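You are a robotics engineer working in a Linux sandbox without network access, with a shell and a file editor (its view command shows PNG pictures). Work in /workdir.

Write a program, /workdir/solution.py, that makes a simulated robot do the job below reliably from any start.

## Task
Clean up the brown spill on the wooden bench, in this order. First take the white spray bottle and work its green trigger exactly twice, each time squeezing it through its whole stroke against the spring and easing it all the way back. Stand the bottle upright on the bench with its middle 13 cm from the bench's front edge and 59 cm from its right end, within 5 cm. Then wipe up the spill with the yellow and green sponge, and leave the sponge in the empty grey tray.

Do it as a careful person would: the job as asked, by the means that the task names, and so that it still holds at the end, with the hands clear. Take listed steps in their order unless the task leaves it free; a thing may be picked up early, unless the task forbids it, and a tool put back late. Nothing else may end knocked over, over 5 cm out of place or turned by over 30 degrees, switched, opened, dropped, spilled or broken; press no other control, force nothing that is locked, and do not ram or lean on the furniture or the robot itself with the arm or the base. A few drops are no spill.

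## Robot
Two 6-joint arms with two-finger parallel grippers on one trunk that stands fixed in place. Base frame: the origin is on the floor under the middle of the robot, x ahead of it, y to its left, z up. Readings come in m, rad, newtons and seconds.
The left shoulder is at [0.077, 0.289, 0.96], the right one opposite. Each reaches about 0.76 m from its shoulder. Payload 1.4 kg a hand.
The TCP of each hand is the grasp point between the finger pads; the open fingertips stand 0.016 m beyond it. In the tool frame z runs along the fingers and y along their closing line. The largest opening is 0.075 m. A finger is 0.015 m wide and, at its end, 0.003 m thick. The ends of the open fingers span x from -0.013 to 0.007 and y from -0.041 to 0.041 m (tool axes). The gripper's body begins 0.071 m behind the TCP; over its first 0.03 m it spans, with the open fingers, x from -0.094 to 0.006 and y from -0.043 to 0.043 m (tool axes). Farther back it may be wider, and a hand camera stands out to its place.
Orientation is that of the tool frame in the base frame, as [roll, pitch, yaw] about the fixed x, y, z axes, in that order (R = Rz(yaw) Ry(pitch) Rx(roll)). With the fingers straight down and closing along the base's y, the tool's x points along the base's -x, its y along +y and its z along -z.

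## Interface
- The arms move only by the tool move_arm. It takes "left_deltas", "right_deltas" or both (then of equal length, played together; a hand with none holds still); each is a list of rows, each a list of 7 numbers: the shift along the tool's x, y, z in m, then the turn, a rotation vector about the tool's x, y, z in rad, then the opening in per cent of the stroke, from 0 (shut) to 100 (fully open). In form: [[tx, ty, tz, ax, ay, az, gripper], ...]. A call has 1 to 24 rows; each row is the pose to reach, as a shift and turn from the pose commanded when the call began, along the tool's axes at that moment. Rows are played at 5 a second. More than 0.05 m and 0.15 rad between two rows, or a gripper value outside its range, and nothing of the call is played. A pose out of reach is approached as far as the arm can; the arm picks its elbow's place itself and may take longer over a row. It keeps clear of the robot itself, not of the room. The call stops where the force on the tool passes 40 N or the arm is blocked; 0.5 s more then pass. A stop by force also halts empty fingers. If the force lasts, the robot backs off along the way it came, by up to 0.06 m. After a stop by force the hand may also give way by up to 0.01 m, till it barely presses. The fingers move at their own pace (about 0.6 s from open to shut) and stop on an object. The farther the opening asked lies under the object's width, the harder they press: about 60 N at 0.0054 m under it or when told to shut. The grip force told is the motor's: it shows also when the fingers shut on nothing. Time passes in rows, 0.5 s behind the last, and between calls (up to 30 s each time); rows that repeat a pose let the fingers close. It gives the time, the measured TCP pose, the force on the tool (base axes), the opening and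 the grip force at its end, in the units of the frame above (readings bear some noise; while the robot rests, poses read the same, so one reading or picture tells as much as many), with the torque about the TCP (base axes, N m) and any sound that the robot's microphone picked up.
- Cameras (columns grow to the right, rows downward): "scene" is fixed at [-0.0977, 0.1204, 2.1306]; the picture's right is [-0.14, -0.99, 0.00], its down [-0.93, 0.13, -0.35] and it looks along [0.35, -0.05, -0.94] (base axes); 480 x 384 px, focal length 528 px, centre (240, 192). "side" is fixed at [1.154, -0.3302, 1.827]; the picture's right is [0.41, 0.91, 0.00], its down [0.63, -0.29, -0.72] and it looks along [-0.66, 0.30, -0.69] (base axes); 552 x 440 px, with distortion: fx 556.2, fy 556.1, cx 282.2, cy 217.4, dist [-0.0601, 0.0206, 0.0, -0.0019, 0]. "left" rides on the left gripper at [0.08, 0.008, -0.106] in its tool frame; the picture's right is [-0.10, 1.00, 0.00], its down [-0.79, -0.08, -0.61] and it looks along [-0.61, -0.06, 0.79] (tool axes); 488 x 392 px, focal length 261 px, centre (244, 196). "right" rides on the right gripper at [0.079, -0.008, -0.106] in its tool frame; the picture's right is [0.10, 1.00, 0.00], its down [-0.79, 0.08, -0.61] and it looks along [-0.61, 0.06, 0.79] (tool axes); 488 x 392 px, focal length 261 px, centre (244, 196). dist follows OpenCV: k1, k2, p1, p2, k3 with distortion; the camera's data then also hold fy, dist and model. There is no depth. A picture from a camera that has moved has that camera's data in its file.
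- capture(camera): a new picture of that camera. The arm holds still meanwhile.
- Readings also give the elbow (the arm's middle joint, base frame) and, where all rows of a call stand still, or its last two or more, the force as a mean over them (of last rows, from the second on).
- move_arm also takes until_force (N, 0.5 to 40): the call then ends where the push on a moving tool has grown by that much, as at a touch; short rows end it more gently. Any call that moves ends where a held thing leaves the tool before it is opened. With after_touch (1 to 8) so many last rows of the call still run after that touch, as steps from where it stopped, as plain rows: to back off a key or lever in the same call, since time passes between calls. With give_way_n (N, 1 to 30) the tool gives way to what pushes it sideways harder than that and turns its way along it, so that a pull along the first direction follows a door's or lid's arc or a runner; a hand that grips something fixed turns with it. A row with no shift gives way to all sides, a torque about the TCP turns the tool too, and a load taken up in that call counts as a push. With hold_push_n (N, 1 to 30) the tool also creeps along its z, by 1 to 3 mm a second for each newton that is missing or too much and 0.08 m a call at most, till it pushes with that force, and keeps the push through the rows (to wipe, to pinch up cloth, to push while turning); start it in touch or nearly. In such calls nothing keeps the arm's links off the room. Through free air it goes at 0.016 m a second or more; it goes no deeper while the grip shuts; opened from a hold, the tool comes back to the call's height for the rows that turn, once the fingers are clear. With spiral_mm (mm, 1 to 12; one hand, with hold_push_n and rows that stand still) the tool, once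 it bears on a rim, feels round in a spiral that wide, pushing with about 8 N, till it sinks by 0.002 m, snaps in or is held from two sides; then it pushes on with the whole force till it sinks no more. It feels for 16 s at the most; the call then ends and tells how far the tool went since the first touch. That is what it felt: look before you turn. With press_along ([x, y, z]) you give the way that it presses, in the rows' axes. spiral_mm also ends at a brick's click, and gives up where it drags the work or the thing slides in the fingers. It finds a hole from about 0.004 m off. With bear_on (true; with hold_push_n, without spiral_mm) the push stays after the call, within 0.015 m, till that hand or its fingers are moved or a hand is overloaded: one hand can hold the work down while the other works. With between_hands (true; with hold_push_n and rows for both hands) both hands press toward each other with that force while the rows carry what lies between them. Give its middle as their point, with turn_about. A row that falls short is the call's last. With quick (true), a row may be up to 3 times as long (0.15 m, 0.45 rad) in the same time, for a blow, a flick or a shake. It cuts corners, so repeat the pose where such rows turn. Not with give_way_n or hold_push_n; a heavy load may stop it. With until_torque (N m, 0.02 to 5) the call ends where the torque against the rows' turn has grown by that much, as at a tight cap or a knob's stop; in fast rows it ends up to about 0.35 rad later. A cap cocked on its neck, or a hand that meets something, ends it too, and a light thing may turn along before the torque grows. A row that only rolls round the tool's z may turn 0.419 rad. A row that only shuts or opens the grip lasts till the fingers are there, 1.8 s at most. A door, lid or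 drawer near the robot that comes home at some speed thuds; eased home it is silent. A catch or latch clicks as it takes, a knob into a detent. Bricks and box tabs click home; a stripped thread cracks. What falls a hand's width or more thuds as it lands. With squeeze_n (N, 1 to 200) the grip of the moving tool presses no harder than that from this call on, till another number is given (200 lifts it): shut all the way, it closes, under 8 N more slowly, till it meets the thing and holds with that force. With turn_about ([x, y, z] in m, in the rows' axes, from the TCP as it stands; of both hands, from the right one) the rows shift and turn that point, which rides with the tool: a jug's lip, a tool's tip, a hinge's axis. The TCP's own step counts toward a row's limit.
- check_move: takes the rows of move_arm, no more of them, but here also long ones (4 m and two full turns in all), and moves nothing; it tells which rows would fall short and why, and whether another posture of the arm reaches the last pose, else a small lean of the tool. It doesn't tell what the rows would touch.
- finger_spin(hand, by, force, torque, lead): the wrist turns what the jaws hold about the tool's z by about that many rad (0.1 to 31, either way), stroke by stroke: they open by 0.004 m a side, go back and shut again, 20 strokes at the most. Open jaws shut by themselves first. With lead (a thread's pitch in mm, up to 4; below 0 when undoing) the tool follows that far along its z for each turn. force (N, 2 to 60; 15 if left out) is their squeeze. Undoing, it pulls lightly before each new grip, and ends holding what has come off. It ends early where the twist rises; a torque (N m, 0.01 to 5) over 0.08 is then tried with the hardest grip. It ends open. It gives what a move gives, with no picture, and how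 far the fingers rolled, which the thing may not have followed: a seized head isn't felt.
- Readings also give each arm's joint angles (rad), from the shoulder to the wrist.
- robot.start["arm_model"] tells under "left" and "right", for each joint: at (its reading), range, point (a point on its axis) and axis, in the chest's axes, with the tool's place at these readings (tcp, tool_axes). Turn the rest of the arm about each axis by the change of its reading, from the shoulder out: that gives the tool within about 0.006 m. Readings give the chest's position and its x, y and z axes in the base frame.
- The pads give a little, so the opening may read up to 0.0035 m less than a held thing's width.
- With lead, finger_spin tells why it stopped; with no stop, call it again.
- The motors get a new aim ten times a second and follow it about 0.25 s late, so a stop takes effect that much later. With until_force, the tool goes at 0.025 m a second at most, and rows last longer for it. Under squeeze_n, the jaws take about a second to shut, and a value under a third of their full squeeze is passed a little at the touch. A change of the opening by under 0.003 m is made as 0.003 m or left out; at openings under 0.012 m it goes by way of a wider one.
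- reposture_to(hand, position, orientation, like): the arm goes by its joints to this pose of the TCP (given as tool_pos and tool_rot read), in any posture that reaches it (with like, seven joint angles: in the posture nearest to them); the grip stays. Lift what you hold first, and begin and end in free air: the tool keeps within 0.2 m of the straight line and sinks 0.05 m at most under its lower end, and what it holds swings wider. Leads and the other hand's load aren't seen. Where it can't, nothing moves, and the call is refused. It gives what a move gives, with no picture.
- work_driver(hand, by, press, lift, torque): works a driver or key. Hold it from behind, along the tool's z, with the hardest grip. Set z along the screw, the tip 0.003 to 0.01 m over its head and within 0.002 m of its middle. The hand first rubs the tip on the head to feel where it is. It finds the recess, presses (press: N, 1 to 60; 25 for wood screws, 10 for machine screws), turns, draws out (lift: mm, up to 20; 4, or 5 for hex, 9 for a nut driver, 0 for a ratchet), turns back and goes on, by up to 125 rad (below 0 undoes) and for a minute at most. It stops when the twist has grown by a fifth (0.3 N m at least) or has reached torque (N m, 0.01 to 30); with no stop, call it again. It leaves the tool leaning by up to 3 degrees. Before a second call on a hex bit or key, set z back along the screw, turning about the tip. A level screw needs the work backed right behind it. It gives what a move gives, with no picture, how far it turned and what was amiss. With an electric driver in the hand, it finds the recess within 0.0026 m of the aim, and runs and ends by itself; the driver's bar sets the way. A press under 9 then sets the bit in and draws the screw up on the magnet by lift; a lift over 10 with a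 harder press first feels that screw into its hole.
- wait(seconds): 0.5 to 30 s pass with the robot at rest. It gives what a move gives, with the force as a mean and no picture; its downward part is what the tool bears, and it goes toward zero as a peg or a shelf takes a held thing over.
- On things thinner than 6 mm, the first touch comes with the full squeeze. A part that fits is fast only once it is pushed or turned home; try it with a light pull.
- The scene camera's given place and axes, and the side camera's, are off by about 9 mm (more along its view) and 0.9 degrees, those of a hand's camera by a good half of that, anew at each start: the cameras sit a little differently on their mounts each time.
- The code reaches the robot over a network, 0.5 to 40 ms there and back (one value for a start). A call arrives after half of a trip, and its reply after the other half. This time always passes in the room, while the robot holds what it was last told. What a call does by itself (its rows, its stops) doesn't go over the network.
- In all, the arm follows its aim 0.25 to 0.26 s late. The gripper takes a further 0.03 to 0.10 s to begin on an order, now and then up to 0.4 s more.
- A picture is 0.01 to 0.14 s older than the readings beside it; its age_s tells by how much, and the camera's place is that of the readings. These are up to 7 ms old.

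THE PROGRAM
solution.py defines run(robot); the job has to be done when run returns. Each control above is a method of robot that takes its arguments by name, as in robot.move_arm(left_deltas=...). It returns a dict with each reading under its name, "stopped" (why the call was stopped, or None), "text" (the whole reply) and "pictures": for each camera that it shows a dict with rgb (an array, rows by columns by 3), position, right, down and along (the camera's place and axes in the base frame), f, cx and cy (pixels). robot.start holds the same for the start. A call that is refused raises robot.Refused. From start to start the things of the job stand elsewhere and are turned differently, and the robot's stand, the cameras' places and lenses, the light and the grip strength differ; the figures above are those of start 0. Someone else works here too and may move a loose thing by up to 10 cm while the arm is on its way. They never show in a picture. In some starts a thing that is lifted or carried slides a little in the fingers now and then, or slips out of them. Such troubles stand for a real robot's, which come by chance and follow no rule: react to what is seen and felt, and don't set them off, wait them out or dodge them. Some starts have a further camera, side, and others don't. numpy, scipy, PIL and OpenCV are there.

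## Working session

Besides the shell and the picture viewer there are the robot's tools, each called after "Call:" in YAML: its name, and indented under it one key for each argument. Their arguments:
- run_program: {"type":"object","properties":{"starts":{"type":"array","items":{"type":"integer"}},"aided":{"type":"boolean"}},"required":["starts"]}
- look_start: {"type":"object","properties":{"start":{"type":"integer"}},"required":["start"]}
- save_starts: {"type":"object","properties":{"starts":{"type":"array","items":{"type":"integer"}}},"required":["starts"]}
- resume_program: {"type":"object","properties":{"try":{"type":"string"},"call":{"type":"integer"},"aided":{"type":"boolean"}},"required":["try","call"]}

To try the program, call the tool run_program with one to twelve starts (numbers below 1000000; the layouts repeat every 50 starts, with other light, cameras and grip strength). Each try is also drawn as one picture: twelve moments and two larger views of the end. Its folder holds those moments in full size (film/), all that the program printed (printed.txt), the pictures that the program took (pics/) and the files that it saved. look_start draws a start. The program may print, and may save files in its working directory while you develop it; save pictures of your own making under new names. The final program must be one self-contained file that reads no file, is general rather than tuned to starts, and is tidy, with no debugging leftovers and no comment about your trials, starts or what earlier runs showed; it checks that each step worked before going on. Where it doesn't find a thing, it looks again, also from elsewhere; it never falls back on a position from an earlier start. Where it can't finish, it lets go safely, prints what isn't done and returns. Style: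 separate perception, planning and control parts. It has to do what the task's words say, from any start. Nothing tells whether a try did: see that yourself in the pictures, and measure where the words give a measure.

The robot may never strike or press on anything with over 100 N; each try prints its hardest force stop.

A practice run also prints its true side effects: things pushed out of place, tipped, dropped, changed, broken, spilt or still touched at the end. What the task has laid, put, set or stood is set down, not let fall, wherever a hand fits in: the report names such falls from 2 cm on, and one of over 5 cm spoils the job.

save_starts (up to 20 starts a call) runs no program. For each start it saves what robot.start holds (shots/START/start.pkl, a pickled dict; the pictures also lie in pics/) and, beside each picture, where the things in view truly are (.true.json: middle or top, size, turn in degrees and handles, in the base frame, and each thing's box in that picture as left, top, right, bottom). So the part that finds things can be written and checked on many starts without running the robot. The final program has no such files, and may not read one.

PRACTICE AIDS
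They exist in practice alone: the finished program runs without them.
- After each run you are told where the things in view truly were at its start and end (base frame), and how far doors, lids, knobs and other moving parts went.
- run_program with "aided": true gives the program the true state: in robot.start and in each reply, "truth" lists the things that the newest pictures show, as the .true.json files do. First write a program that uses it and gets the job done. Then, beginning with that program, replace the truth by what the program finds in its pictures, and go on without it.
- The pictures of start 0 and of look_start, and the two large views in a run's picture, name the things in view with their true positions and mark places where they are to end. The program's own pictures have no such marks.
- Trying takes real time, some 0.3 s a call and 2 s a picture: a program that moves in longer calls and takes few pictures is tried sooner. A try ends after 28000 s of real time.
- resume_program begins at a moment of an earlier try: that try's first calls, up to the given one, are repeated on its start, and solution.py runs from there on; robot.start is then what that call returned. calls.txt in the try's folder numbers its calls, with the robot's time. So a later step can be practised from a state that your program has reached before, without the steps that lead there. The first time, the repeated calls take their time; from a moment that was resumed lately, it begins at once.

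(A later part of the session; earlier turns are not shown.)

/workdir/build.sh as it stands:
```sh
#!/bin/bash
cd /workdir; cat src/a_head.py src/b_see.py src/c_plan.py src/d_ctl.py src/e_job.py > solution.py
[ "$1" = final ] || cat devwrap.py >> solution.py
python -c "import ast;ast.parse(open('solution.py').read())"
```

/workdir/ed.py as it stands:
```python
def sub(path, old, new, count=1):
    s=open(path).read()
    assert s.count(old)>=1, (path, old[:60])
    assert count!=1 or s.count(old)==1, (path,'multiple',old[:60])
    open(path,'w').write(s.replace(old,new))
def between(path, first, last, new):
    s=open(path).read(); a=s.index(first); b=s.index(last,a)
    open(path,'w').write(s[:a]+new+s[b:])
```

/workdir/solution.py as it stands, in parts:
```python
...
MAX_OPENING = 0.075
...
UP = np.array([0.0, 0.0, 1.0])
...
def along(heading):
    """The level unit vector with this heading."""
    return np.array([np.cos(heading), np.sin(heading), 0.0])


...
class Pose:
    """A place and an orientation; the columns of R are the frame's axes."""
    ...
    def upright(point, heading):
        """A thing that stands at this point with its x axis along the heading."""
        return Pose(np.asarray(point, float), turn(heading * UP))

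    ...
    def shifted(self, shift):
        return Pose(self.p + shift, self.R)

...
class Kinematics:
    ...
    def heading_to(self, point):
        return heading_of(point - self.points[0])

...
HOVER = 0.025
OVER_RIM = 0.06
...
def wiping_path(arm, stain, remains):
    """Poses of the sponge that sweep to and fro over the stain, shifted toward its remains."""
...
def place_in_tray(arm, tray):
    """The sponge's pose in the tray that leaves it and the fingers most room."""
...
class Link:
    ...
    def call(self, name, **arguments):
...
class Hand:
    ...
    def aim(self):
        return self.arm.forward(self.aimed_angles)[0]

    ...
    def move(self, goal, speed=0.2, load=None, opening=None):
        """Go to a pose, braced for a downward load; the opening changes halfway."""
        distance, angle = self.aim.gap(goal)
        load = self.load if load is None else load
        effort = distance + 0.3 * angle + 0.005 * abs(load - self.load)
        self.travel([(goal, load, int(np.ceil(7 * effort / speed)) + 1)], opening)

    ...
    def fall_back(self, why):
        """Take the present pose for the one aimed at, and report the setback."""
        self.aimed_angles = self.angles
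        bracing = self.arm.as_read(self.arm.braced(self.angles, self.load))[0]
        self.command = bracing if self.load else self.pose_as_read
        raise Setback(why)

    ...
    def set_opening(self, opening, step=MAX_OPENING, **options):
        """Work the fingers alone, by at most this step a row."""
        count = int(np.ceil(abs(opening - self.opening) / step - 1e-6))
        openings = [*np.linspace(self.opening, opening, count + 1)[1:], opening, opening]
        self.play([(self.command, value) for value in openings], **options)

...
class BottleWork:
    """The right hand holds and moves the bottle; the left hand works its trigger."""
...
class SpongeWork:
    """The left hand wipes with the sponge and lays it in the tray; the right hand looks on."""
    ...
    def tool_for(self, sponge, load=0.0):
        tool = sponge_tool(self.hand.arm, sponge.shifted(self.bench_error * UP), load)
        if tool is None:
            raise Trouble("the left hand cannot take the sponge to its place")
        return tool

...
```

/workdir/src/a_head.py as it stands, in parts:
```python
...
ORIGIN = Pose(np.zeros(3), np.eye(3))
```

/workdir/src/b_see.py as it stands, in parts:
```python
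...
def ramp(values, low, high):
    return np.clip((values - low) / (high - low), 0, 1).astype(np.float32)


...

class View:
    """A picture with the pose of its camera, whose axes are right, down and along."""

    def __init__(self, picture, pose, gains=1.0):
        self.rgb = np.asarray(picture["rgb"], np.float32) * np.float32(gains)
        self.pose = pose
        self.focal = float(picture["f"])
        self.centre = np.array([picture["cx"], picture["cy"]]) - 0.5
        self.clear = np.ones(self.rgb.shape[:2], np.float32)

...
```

View /workdir/v/a.png

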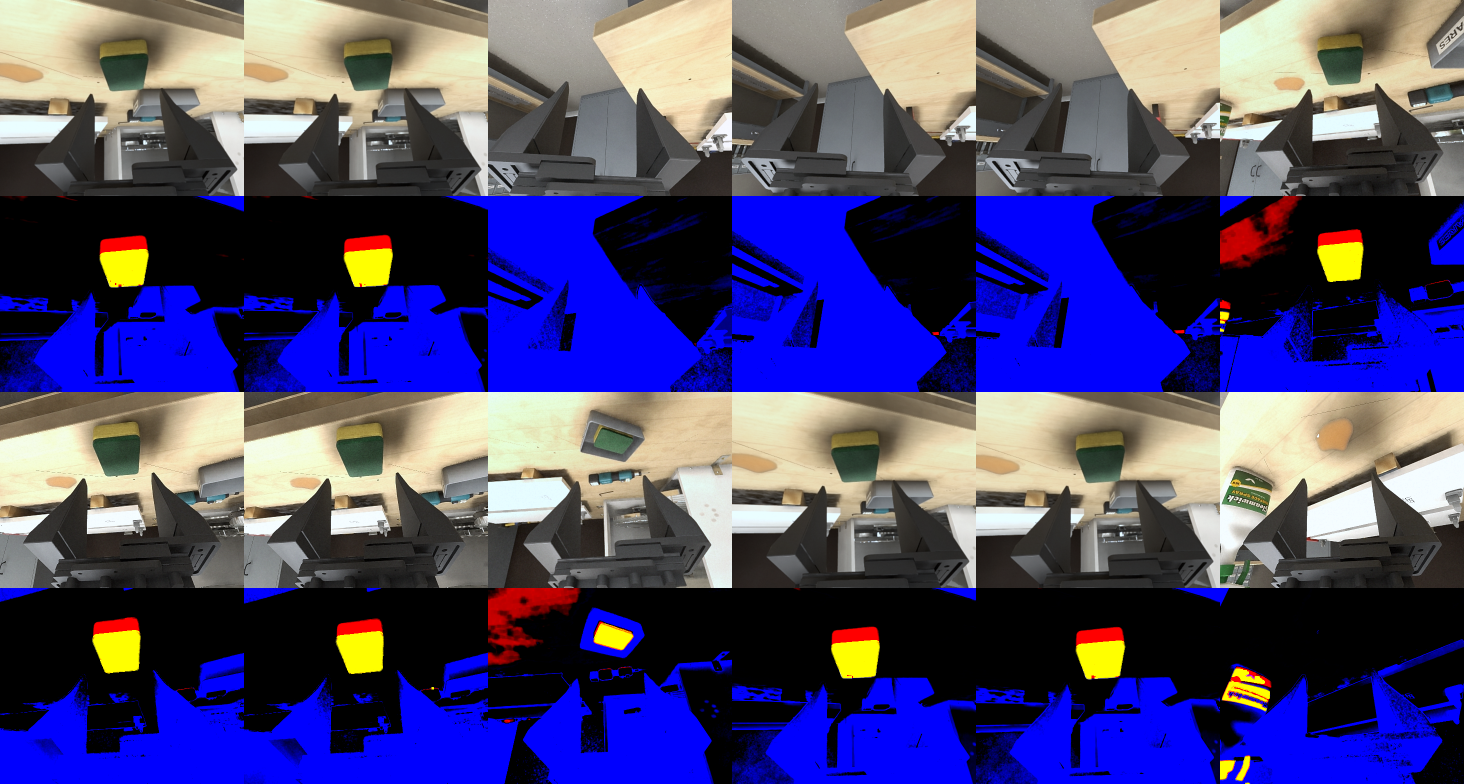

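```bash
cd /workdir && python - <<'EOF'
from ed import *
sub('src/b_see.py','''class View:
    """A picture with''','''def true_colours(rgb, gains):
    """Without the camera's cast, and with overexposed red made as warm as the rest suggests."""
    red, green, blue = cv2.split(np.float32(rgb) * np.float32(gains))
    warm = green * np.sqrt((green + 8) / (blue + 8))
    share = ramp(np.float32(rgb[..., 0]), 240, 252)
    return cv2.merge([red + share * np.maximum(warm - red, 0), green, blue])


class View:
    """A picture with''')
sub('src/b_see.py','''        self.rgb = np.asarray(picture["rgb"], np.float32) * np.float32(gains)
''','''        self.rgb = true_colours(np.asarray(picture["rgb"]), gains)
''')
EOF
ls runs/028_start44/pics | head -50 | tr '\n' ' '
cat > t32.py <<'EOF'
from lib import *
from PIL import Image
import json
ims=[]
for run,idx in (('runs/028_start44',(9,83,121)),('runs/027_start39',(6,)),('runs/027_start35',(91,)),('runs/027_start36',(104,))):
    log=pickle.load(open(run+'/log.pkl','rb')); notes=pickle.load(open(run+'/notes.pkl','rb'))
    caps=[i for i,(n,k,r) in enumerate(log) if n=='capture']
    for i in idx:
        i=min(caps,key=lambda c:abs(c-i)); cam=log[i][1]['camera']
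        v=[a[0] for j,n,a,o in notes if j==i][0]
        best=None
        for f in glob.glob(run+f'/pics/*_{cam}.png'):
            raw=np.array(Image.open(f).convert('RGB')); g=v[3].mean((0,1))/raw.mean((0,1)); e=np.abs(raw*g-v[3]).mean()
            if best is None or e<best[0]: best=(e,raw,g,f)
        e,raw,g,f=best; print(f,round(e,1),g,np.histogram(raw[...,0],[200,220,230,240,245,250,253,255,256])[0])
        V=View({'rgb':raw,'f':261,'cx':244,'cy':196},ORIGIN,g); m=np.dstack([V.grey,V.green,V.foam])*255
        w=np.dstack([np.clip(V.warmth*255,0,255)]*3)
        ims.append(cv2.resize(np.vstack([np.clip(V.rgb[...,::-1]*0.85,0,255),m,w]).astype(np.uint8),None,fx=0.5,fy=0.5))
cv2.imwrite('v/a.png',np.hstack(ims))
EOF
python t32.py
```

```text
000_left.json 000_left.png 000_right.json 000_right.png 000_scene.json 000_scene.png 000_side.json 000_side.png 005_right.json 005_right.png 008_right.json 008_right.png 012_left.json 012_left.png 014_left.json 014_left.png 018_right.json 018_right.png 020_right.json 020_right.png 023_right.json 023_right.png 028_right.json 028_right.png 031_right.json 031_right.png 045_left.json 045_left.png 050_left.json 050_left.png 056_left.json 056_left.png 085_right.json 085_right.png 089_left.json 089_left.png 092_left.json 092_left.png 094_left.json 094_left.png 096_left.json 096_left.png 098_left.json 098_left.png 101_left.json 101_left.png 104_left.json 104_left.png 107_left.json 107_left.png runs/028_start44/pics/012_left.png 0.9 [0.9079 0.9899 1.102 ] [ 8471  5383  4951  2433  3867  7615 11855 28040]
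runs/028_start44/pics/104_left.png 0.6 [0.9047 0.9899 1.1099] [ 9547  4574  3873  2130  3194  8216 13412 30534]
runs/028_start44/pics/149_left.png 0.8 [0.905  0.9902 1.1079] [ 5526  4244  7224  5547  7749 11896 17355 37645]
runs/027_start39/pics/007_right.png 0.3 [0.909  0.9801 1.1187] [ 1666   774  1352  1442  2457  3426 11584 24137]
runs/027_start35/pics/115_left.png 0.8 [0.9593 0.9903 1.036 ] [ 9792  5722  7618  3102  4311  9190 18030 38694]
runs/027_start36/pics/134_right.png 1.1 [0.9353 0.9801 1.0714] [ 7951  4739  7212  4457  5534  9011 11795 26928]
```

View /workdir/v/a.png

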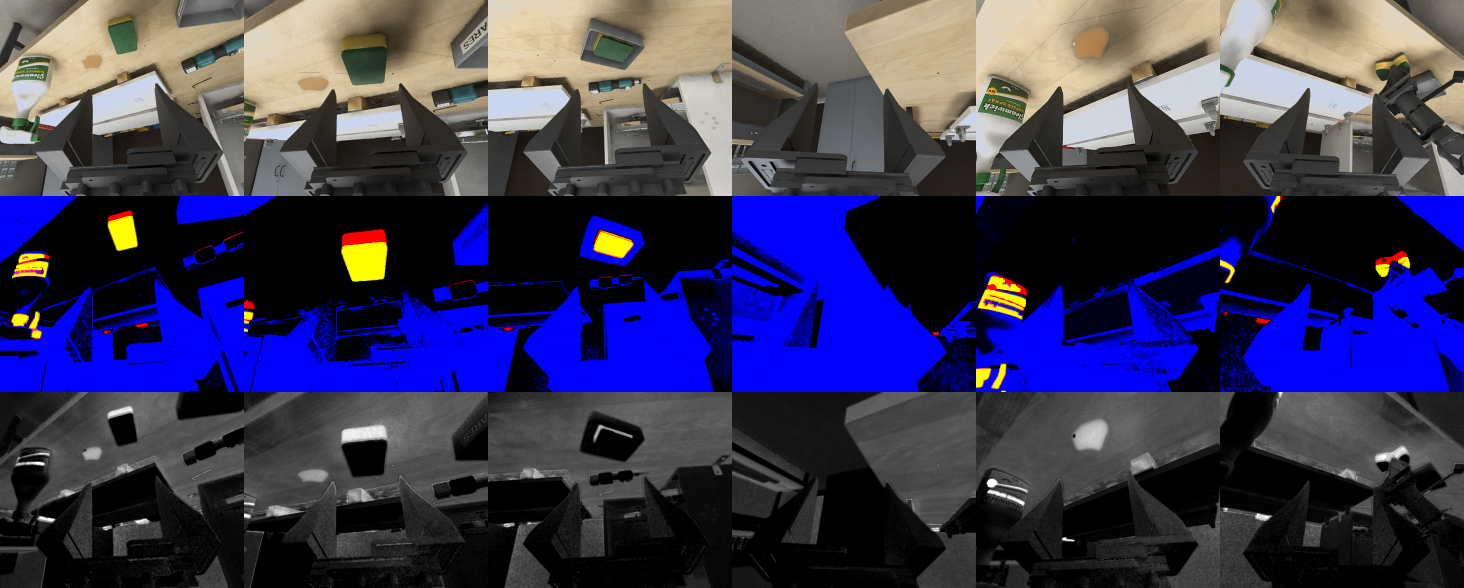

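```bash
cd /workdir && cat > faults.py <<'EOF'

# ---- dev only: injected faults ----
_FAULTS = FAULTLIST
_done = set()
def _once(name):
    if name in _FAULTS and name not in _done:
        _done.add(name); print('   FAULT', name, 'at', len(_REC.log)-1); return True
def _rng(): return np.random.default_rng(int(abs(_REC.start['left_tool_pos'][0]*1e4+_REC.start['right_tool_pos'][1]*1e5))+len(_REC.log))
def _offset(lo=0.04,hi=0.1):
    r=_rng(); d=r.uniform(lo,hi)*along(r.uniform(0,2*np.pi)); print('   offset',d); return d
_bl=BottleWork.locate
def _locate(self,guess=None):
    b=_bl(self,guess)
    return Pose.upright(b.p+_offset(),b.heading+_rng().uniform(-0.4,0.4)) if _once('bottle moved') else b
BottleWork.locate=_locate
_sl=SpongeWork.locate_sponge
def _locs(self,place):
    s=_sl(self,place)
    return s.shifted(_offset()) if _once('sponge moved') else s
SpongeWork.locate_sponge=_locs
def _drop(hand):
    hand.set_opening(MAX_OPENING); hand.link.call('wait',seconds=1.0); hand.move(hand.aim.shifted(0.045*UP)); hand.set_opening(0.0); hand.fall_back('emulated slip')
_rs=SpongeWork.remaining_stain
def _rem(self):
    if _once('drop after wipe'): _drop(self.hand)
    return _rs(self)
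SpongeWork.remaining_stain=_rem
_sc=SpongeWork.scrub
def _scrub(self,remains):
    if _once('drop on spill'):
        self.hand.move(self.tool_for(wiping_path(self.hand.arm,self.stain,remains)[0]).shifted(HOVER*UP).shifted(-0.03*along(self.hand.arm.heading_to(self.site.spill)+np.pi/2))); _drop(self.hand)
    return _sc(self,remains)
SpongeWork.scrub=_scrub
_li=SpongeWork.lay_in_tray
def _lay(self):
    if _once('tray moved'): self.tray=self.tray.shifted(_offset())
    return _li(self)
SpongeWork.lay_in_tray=_lay
_wi=way_into_tray
def way_into_tray(arm,tray):
    if _once('rim'):
        s=place_in_tray(arm,tray); cross=abs(np.cos(s.heading-tray.heading))<0.7
        k=int(_rng().integers(3)); d=[(0.022 if cross else 0.045,0,0),(-0.03 if cross else -0.052,0,0),(0,0.06 if cross else 0.04,0)][k]; print('   rim',d)
        s=s@ORIGIN.shifted(d)
        return [s.shifted(OVER_RIM*UP),s.shifted(0.03*UP)]
    return _wi(arm,tray)
EOF
cat > fbuild.sh <<'EOF'
#!/bin/bash
cd /workdir; ./build.sh; sed "s/FAULTLIST/$1/" faults.py >> solution.py; python -c "import solution"
EOF
chmod +x fbuild.sh; ./fbuild.sh "('sponge moved','drop on spill','tray moved','rim')"
```

```text
(no output)
```

Call:
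run_program:
  starts: [49,17,36,41,43,44]
  aided: true

```text
start 49: the program ran to its end; ended at 364 s after 199 calls; force stops 0; side effects: none; picture: runs/029_start49/film.png
truly, at the start (base frame, m): spray bottle trigger middle [0.522, -0.073, 0.945], turned to -0.0 degrees (shut 0.0, open 20.0); spray bottle middle [0.51, -0.108, 0.855], turned -110.0 degrees; bench front strip top [0.5, 0.1, 0.72], turned -90.0 degrees; sponge middle [0.489, 0.221, 0.736]; fittings tray middle [0.526, 0.459, 0.742], turned -141.0 degrees
truly, at the end (base frame, m): spray bottle trigger middle [0.526, -0.212, 0.945], turned to -0.0 degrees (shut 0.0, open 20.0); spray bottle middle [0.489, -0.213, 0.855], turned -179.0 degrees; bench front strip top [0.5, 0.1, 0.72], turned -90.0 degrees; sponge middle [0.539, 0.463, 0.756]; fittings tray middle [0.526, 0.459, 0.742], turned -141.0 degrees
truly, parts that move: spray bottle trigger turns from 0 (shut) to 20 (open) degrees: -0 at the start, -0 to 20 on the way, -0 at the end; screwdriver reverse button slides from 0 (shut) to 3 (open) mm: -0 at the start, -0 to -0 on the way, -0 at the end; screwdriver forward button slides from 0 (shut) to 3 (open) mm: -0 at the start, -0 to -0 on the way, -0 at the end; screwdriver bit holder turns from 0 (shut) to 360 (open) degrees: 0 at the start, 0 to 0 on the way, 0 at the end
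   FAULT sponge moved at 77
   offset [0.0836 0.0409 0.    ]
Setback: the sponge is not where it was.
   FAULT drop on spill at 103
Setback: emulated slip.
   FAULT tray moved at 145
   offset [-0.0307  0.0296  0.    ]
Setback: the tray is not where it was.
   FAULT rim at 180
   rim (0, 0.04, 0)
The job is done.

start 17: the program ran to its end; ended at 406 s after 234 calls; force stops 0; side effects: none; picture: runs/029_start17/film.png
truly, at the start (base frame, m): spray bottle trigger middle [0.471, -0.161, 0.945], turned to -0.0 degrees (shut 0.0, open 20.0); spray bottle middle [0.435, -0.153, 0.855], turned 167.0 degrees; bench front strip top [0.5, 0.05, 0.72], turned -90.0 degrees; sponge middle [0.522, 0.162, 0.736]; fittings tray middle [0.486, 0.298, 0.742], turned 174.0 degrees
truly, at the end (base frame, m): spray bottle trigger middle [0.508, -0.266, 0.945], turned to -0.0 degrees (shut 0.0, open 20.0); spray bottle middle [0.472, -0.261, 0.855], turned 171.0 degrees; bench front strip top [0.5, 0.05, 0.72], turned -90.0 degrees; sponge middle [0.52, 0.323, 0.76]; fittings tray middle [0.531, 0.323, 0.742], turned 173.0 degrees
truly, parts that move: spray bottle trigger turns from 0 (shut) to 20 (open) degrees: -0 at the start, -0 to 20 on the way, -0 at the end; screwdriver reverse button slides from 0 (shut) to 3 (open) mm: -0 at the start, -0 to -0 on the way, -0 at the end; screwdriver forward button slides from 0 (shut) to 3 (open) mm: -0 at the start, -0 to -0 on the way, -0 at the end; screwdriver bit holder turns from 0 (shut) to 360 (open) degrees: 0 at the start, 0 to 0 on the way, 0 at the end
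   FAULT sponge moved at 82
   offset [0.0554 0.0237 0.    ]
Setback: the sponge is not where it was.
   FAULT drop on spill at 106
Setback: emulated slip.
   FAULT tray moved at 150
   offset [0.074 0.037 0.   ]
Setback: the tray is not where it was.
   FAULT rim at 186
   rim (0, 0.06, 0)
The job is done.

start 36: the program ran to its end; ended at 355 s after 203 calls; force stops 0; side effects: none; picture: runs/029_start36/film.png
truly, at the start (base frame, m): spray bottle trigger middle [0.545, -0.195, 0.945], turned to -0.0 degrees (shut 0.0, open 20.0); spray bottle middle [0.508, -0.201, 0.855], turned -171.0 degrees; bench front strip top [0.5, 0.0, 0.72], turned -90.0 degrees; sponge middle [0.458, 0.097, 0.736]; fittings tray middle [0.512, 0.261, 0.742], turned 167.0 degrees
truly, at the end (base frame, m): spray bottle trigger middle [0.52, -0.322, 0.945], turned to -0.0 degrees (shut 0.0, open 20.0); spray bottle middle [0.485, -0.31, 0.855], turned 161.0 degrees; bench front strip top [0.5, 0.0, 0.72], turned -90.0 degrees; sponge middle [0.492, 0.264, 0.763]; fittings tray middle [0.512, 0.261, 0.742], turned 167.0 degrees
truly, parts that move: spray bottle trigger turns from 0 (shut) to 20 (open) degrees: -0 at the start, -0 to 20 on the way, -0 at the end; screwdriver reverse button slides from 0 (shut) to 3 (open) mm: -0 at the start, -0 to -0 on the way, -0 at the end; screwdriver forward button slides from 0 (shut) to 3 (open) mm: -0 at the start, -0 to -0 on the way, -0 at the end; screwdriver bit holder turns from 0 (shut) to 360 (open) degrees: 0 at the start, 0 to 0 on the way, 0 at the end
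   FAULT sponge moved at 81
   offset [-0.0648  0.0015  0.    ]
Setback: the sponge is not where it was.
   FAULT drop on spill at 104
Setback: emulated slip.
   FAULT tray moved at 150
   offset [-0.0203 -0.0511  0.    ]
Setback: the tray is not where it was.
   FAULT rim at 183
   rim (-0.03, 0, 0)
The job is done.

start 41: the program ran to its end; ended at 358 s after 201 calls; force stops 0; side effects: none; picture: runs/029_start41/film.png
truly, at the start (base frame, m): spray bottle trigger middle [0.444, -0.104, 0.945], turned to -0.0 degrees (shut 0.0, open 20.0); spray bottle middle [0.412, -0.086, 0.855], turned 151.0 degrees; bench front strip top [0.45, 0.1, 0.72], turned -90.0 degrees; sponge middle [0.398, 0.223, 0.736]; fittings tray middle [0.46, 0.384, 0.742], turned -166.0 degrees; screwdriver battery middle [0.671, 0.36, 0.741], turned 8.0 degrees
truly, at the end (base frame, m): spray bottle trigger middle [0.464, -0.202, 0.945], turned to -0.0 degrees (shut 0.0, open 20.0); spray bottle middle [0.427, -0.202, 0.855], turned -180.0 degrees; bench front strip top [0.45, 0.1, 0.72], turned -90.0 degrees; sponge middle [0.447, 0.379, 0.761]; fittings tray middle [0.46, 0.384, 0.742], turned -166.0 degrees
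truly, parts that move: spray bottle trigger turns from 0 (shut) to 20 (open) degrees: -0 at the start, -0 to 20 on the way, -0 at the end; screwdriver reverse button slides from 0 (shut) to 3 (open) mm: -0 at the start, -0 to -0 on the way, -0 at the end; screwdriver forward button slides from 0 (shut) to 3 (open) mm: -0 at the start, -0 to -0 on the way, -0 at the end; screwdriver bit holder turns from 0 (shut) to 360 (open) degrees: 0 at the start, 0 to 0 on the way, 0 at the end
   FAULT sponge moved at 79
   offset [-0.0161 -0.0723  0.    ]
Setback: the sponge is not where it was.
   FAULT drop on spill at 100
Setback: emulated slip.
   FAULT tray moved at 146
   offset [-0.0048  0.048   0.    ]
Setback: the tray is not where it was.
   FAULT rim at 180
   rim (-0.03, 0, 0)
The job is done.

start 43: the program ran to its end; ended at 309 s after 174 calls; force stops 0; side effects: none; picture: runs/029_start43/film.png
truly, at the start (base frame, m): spray bottle trigger middle [0.588, -0.067, 0.945], turned to -0.0 degrees (shut 0.0, open 20.0); spray bottle middle [0.568, -0.098, 0.855], turned -123.0 degrees; bench front strip top [0.5, 0.1, 0.72], turned -90.0 degrees; sponge middle [0.452, 0.184, 0.736]; fittings tray middle [0.516, 0.435, 0.742], turned -76.0 degrees
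truly, at the end (base frame, m): spray bottle trigger middle [0.524, -0.195, 0.945], turned to -0.0 degrees (shut 0.0, open 20.0); spray bottle middle [0.488, -0.202, 0.855], turned -170.0 degrees; bench front strip top [0.5, 0.1, 0.72], turned -90.0 degrees; sponge middle [0.61, 0.472, 0.763]; fittings tray middle [0.515, 0.434, 0.742], turned -76.0 degrees; screwdriver forward button middle [0.704, 0.48, 0.763], slid to -0.0 (shut 0.0, open 0.003); screwdriver reverse button middle [0.707, 0.458, 0.763], slid to -0.0 (shut 0.0, open 0.003); cordless screwdriver middle [0.711, 0.436, 0.741], turned 8.0 degrees; screwdriver bit holder middle [0.697, 0.53, 0.741], turned to 0.0 degrees (shut 0.0, open 360.0); screwdriver battery middle [0.721, 0.36, 0.741], turned 8.0 degrees; hex key middle [0.94, 0.38, 0.722], turned -70.0 degrees
truly, parts that move: spray bottle trigger turns from 0 (shut) to 20 (open) degrees: -0 at the start, -0 to 20 on the way, -0 at the end; screwdriver reverse button slides from 0 (shut) to 3 (open) mm: -0 at the start, -0 to -0 on the way, -0 at the end; screwdriver forward button slides from 0 (shut) to 3 (open) mm: -0 at the start, -0 to -0 on the way, -0 at the end; screwdriver bit holder turns from 0 (shut) to 360 (open) degrees: 0 at the start, 0 to 0 on the way, 0 at the end; lower left door holder turns from 0 (shut) to 19 (open) degrees: 18 at the start, 18 to 18 on the way, 18 at the end
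   FAULT sponge moved at 72
   offset [0.034 0.055 0.   ]
Setback: the sponge is not where it was.
   FAULT drop on spill at 97
Setback: emulated slip.
   FAULT tray moved at 141
   offset [0.0336 0.0426 0.    ]
   FAULT rim at 145
   rim (0.045, 0, 0)
Giving up: the left hand cannot take the sponge to its place. Not done: leaving the sponge in the tray.

start 44: the program ran to its end; ended at 300 s after 166 calls; force stops 0; side effects: none; picture: runs/029_start44/film.png
truly, at the start (base frame, m): spray bottle trigger middle [0.433, -0.163, 0.945], turned to -0.0 degrees (shut 0.0, open 20.0); spray bottle middle [0.413, -0.194, 0.855], turned -122.0 degrees; bench front strip top [0.5, 0.0, 0.72], turned -90.0 degrees; sponge middle [0.482, 0.097, 0.736]; fittings tray middle [0.498, 0.317, 0.742], turned -25.0 degrees
truly, at the end (base frame, m): spray bottle trigger middle [0.533, -0.315, 0.945], turned to -0.0 degrees (shut 0.0, open 20.0); spray bottle middle [0.496, -0.308, 0.855], turned 170.0 degrees; bench front strip top [0.5, 0.0, 0.72], turned -90.0 degrees; sponge middle [0.506, 0.327, 0.74]; fittings tray middle [0.498, 0.317, 0.742], turned -25.0 degrees
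truly, parts that move: spray bottle trigger turns from 0 (shut) to 20 (open) degrees: -0 at the start, -0 to 20 on the way, -0 at the end; screwdriver reverse button slides from 0 (shut) to 3 (open) mm: -0 at the start, -0 to -0 on the way, -0 at the end; screwdriver forward button slides from 0 (shut) to 3 (open) mm: -0 at the start, -0 to -0 on the way, -0 at the end; screwdriver bit holder turns from 0 (shut) to 360 (open) degrees: 0 at the start, 0 to 0 on the way, 0 at the end
   FAULT sponge moved at 76
   offset [0.0634 0.0439 0.    ]
Setback: the sponge is not where it was.
   FAULT drop on spill at 102
Setback: emulated slip.
   FAULT tray moved at 146
   offset [0.0442 0.0527 0.    ]
   FAULT rim at 150
   rim (-0.052, 0, 0)
The job is done.
```

```bash
cd /workdir; ls; wc -l src/*; ls runs | tail -30
```

```text
an3.py
build.sh
calib.py
col.py
crop.py
dev.py
devwrap.py
e1.py
e2.py
e3.py
e4.py
ed.py
faults.py
fbuild.sh
kin.py
lg.py
lib.py
mont.py
mp.py
nv.py
ov.py
pics
reach.py
reach2.py
runs
shots
solution.py
src
start0
summ.py
t1.py
t10.py
t11.py
t12.py
t13.py
t14.py
t15.py
t16.py
t17.py
t18.py
t19.py
t2.py
t20.py
t21.py
t22.py
t23.py
t24.py
t25.py
t26.py
t27.py
t28.py
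t29.py
t3.py
t30.py
t31.py
t32.py
t4.py
t5.py
t6.py
t7.py
t8.py
t9.py
tips.py
tips2.py
v
zoom.py
  126 src/a_head.py
  582 src/b_see.py
  422 src/c_plan.py
  175 src/d_ctl.py
  451 src/e_job.py
 1756 total
027_start29
027_start30
027_start32
027_start34
027_start35
027_start36
027_start37
027_start38
027_start39
027_start40
027_start41
027_start42
028_start17
028_start23
028_start35
028_start36
028_start39
028_start40
028_start41
028_start43
028_start44
028_start45
028_start47
028_start48
029_start17
029_start36
029_start41
029_start43
029_start44
029_start49
```

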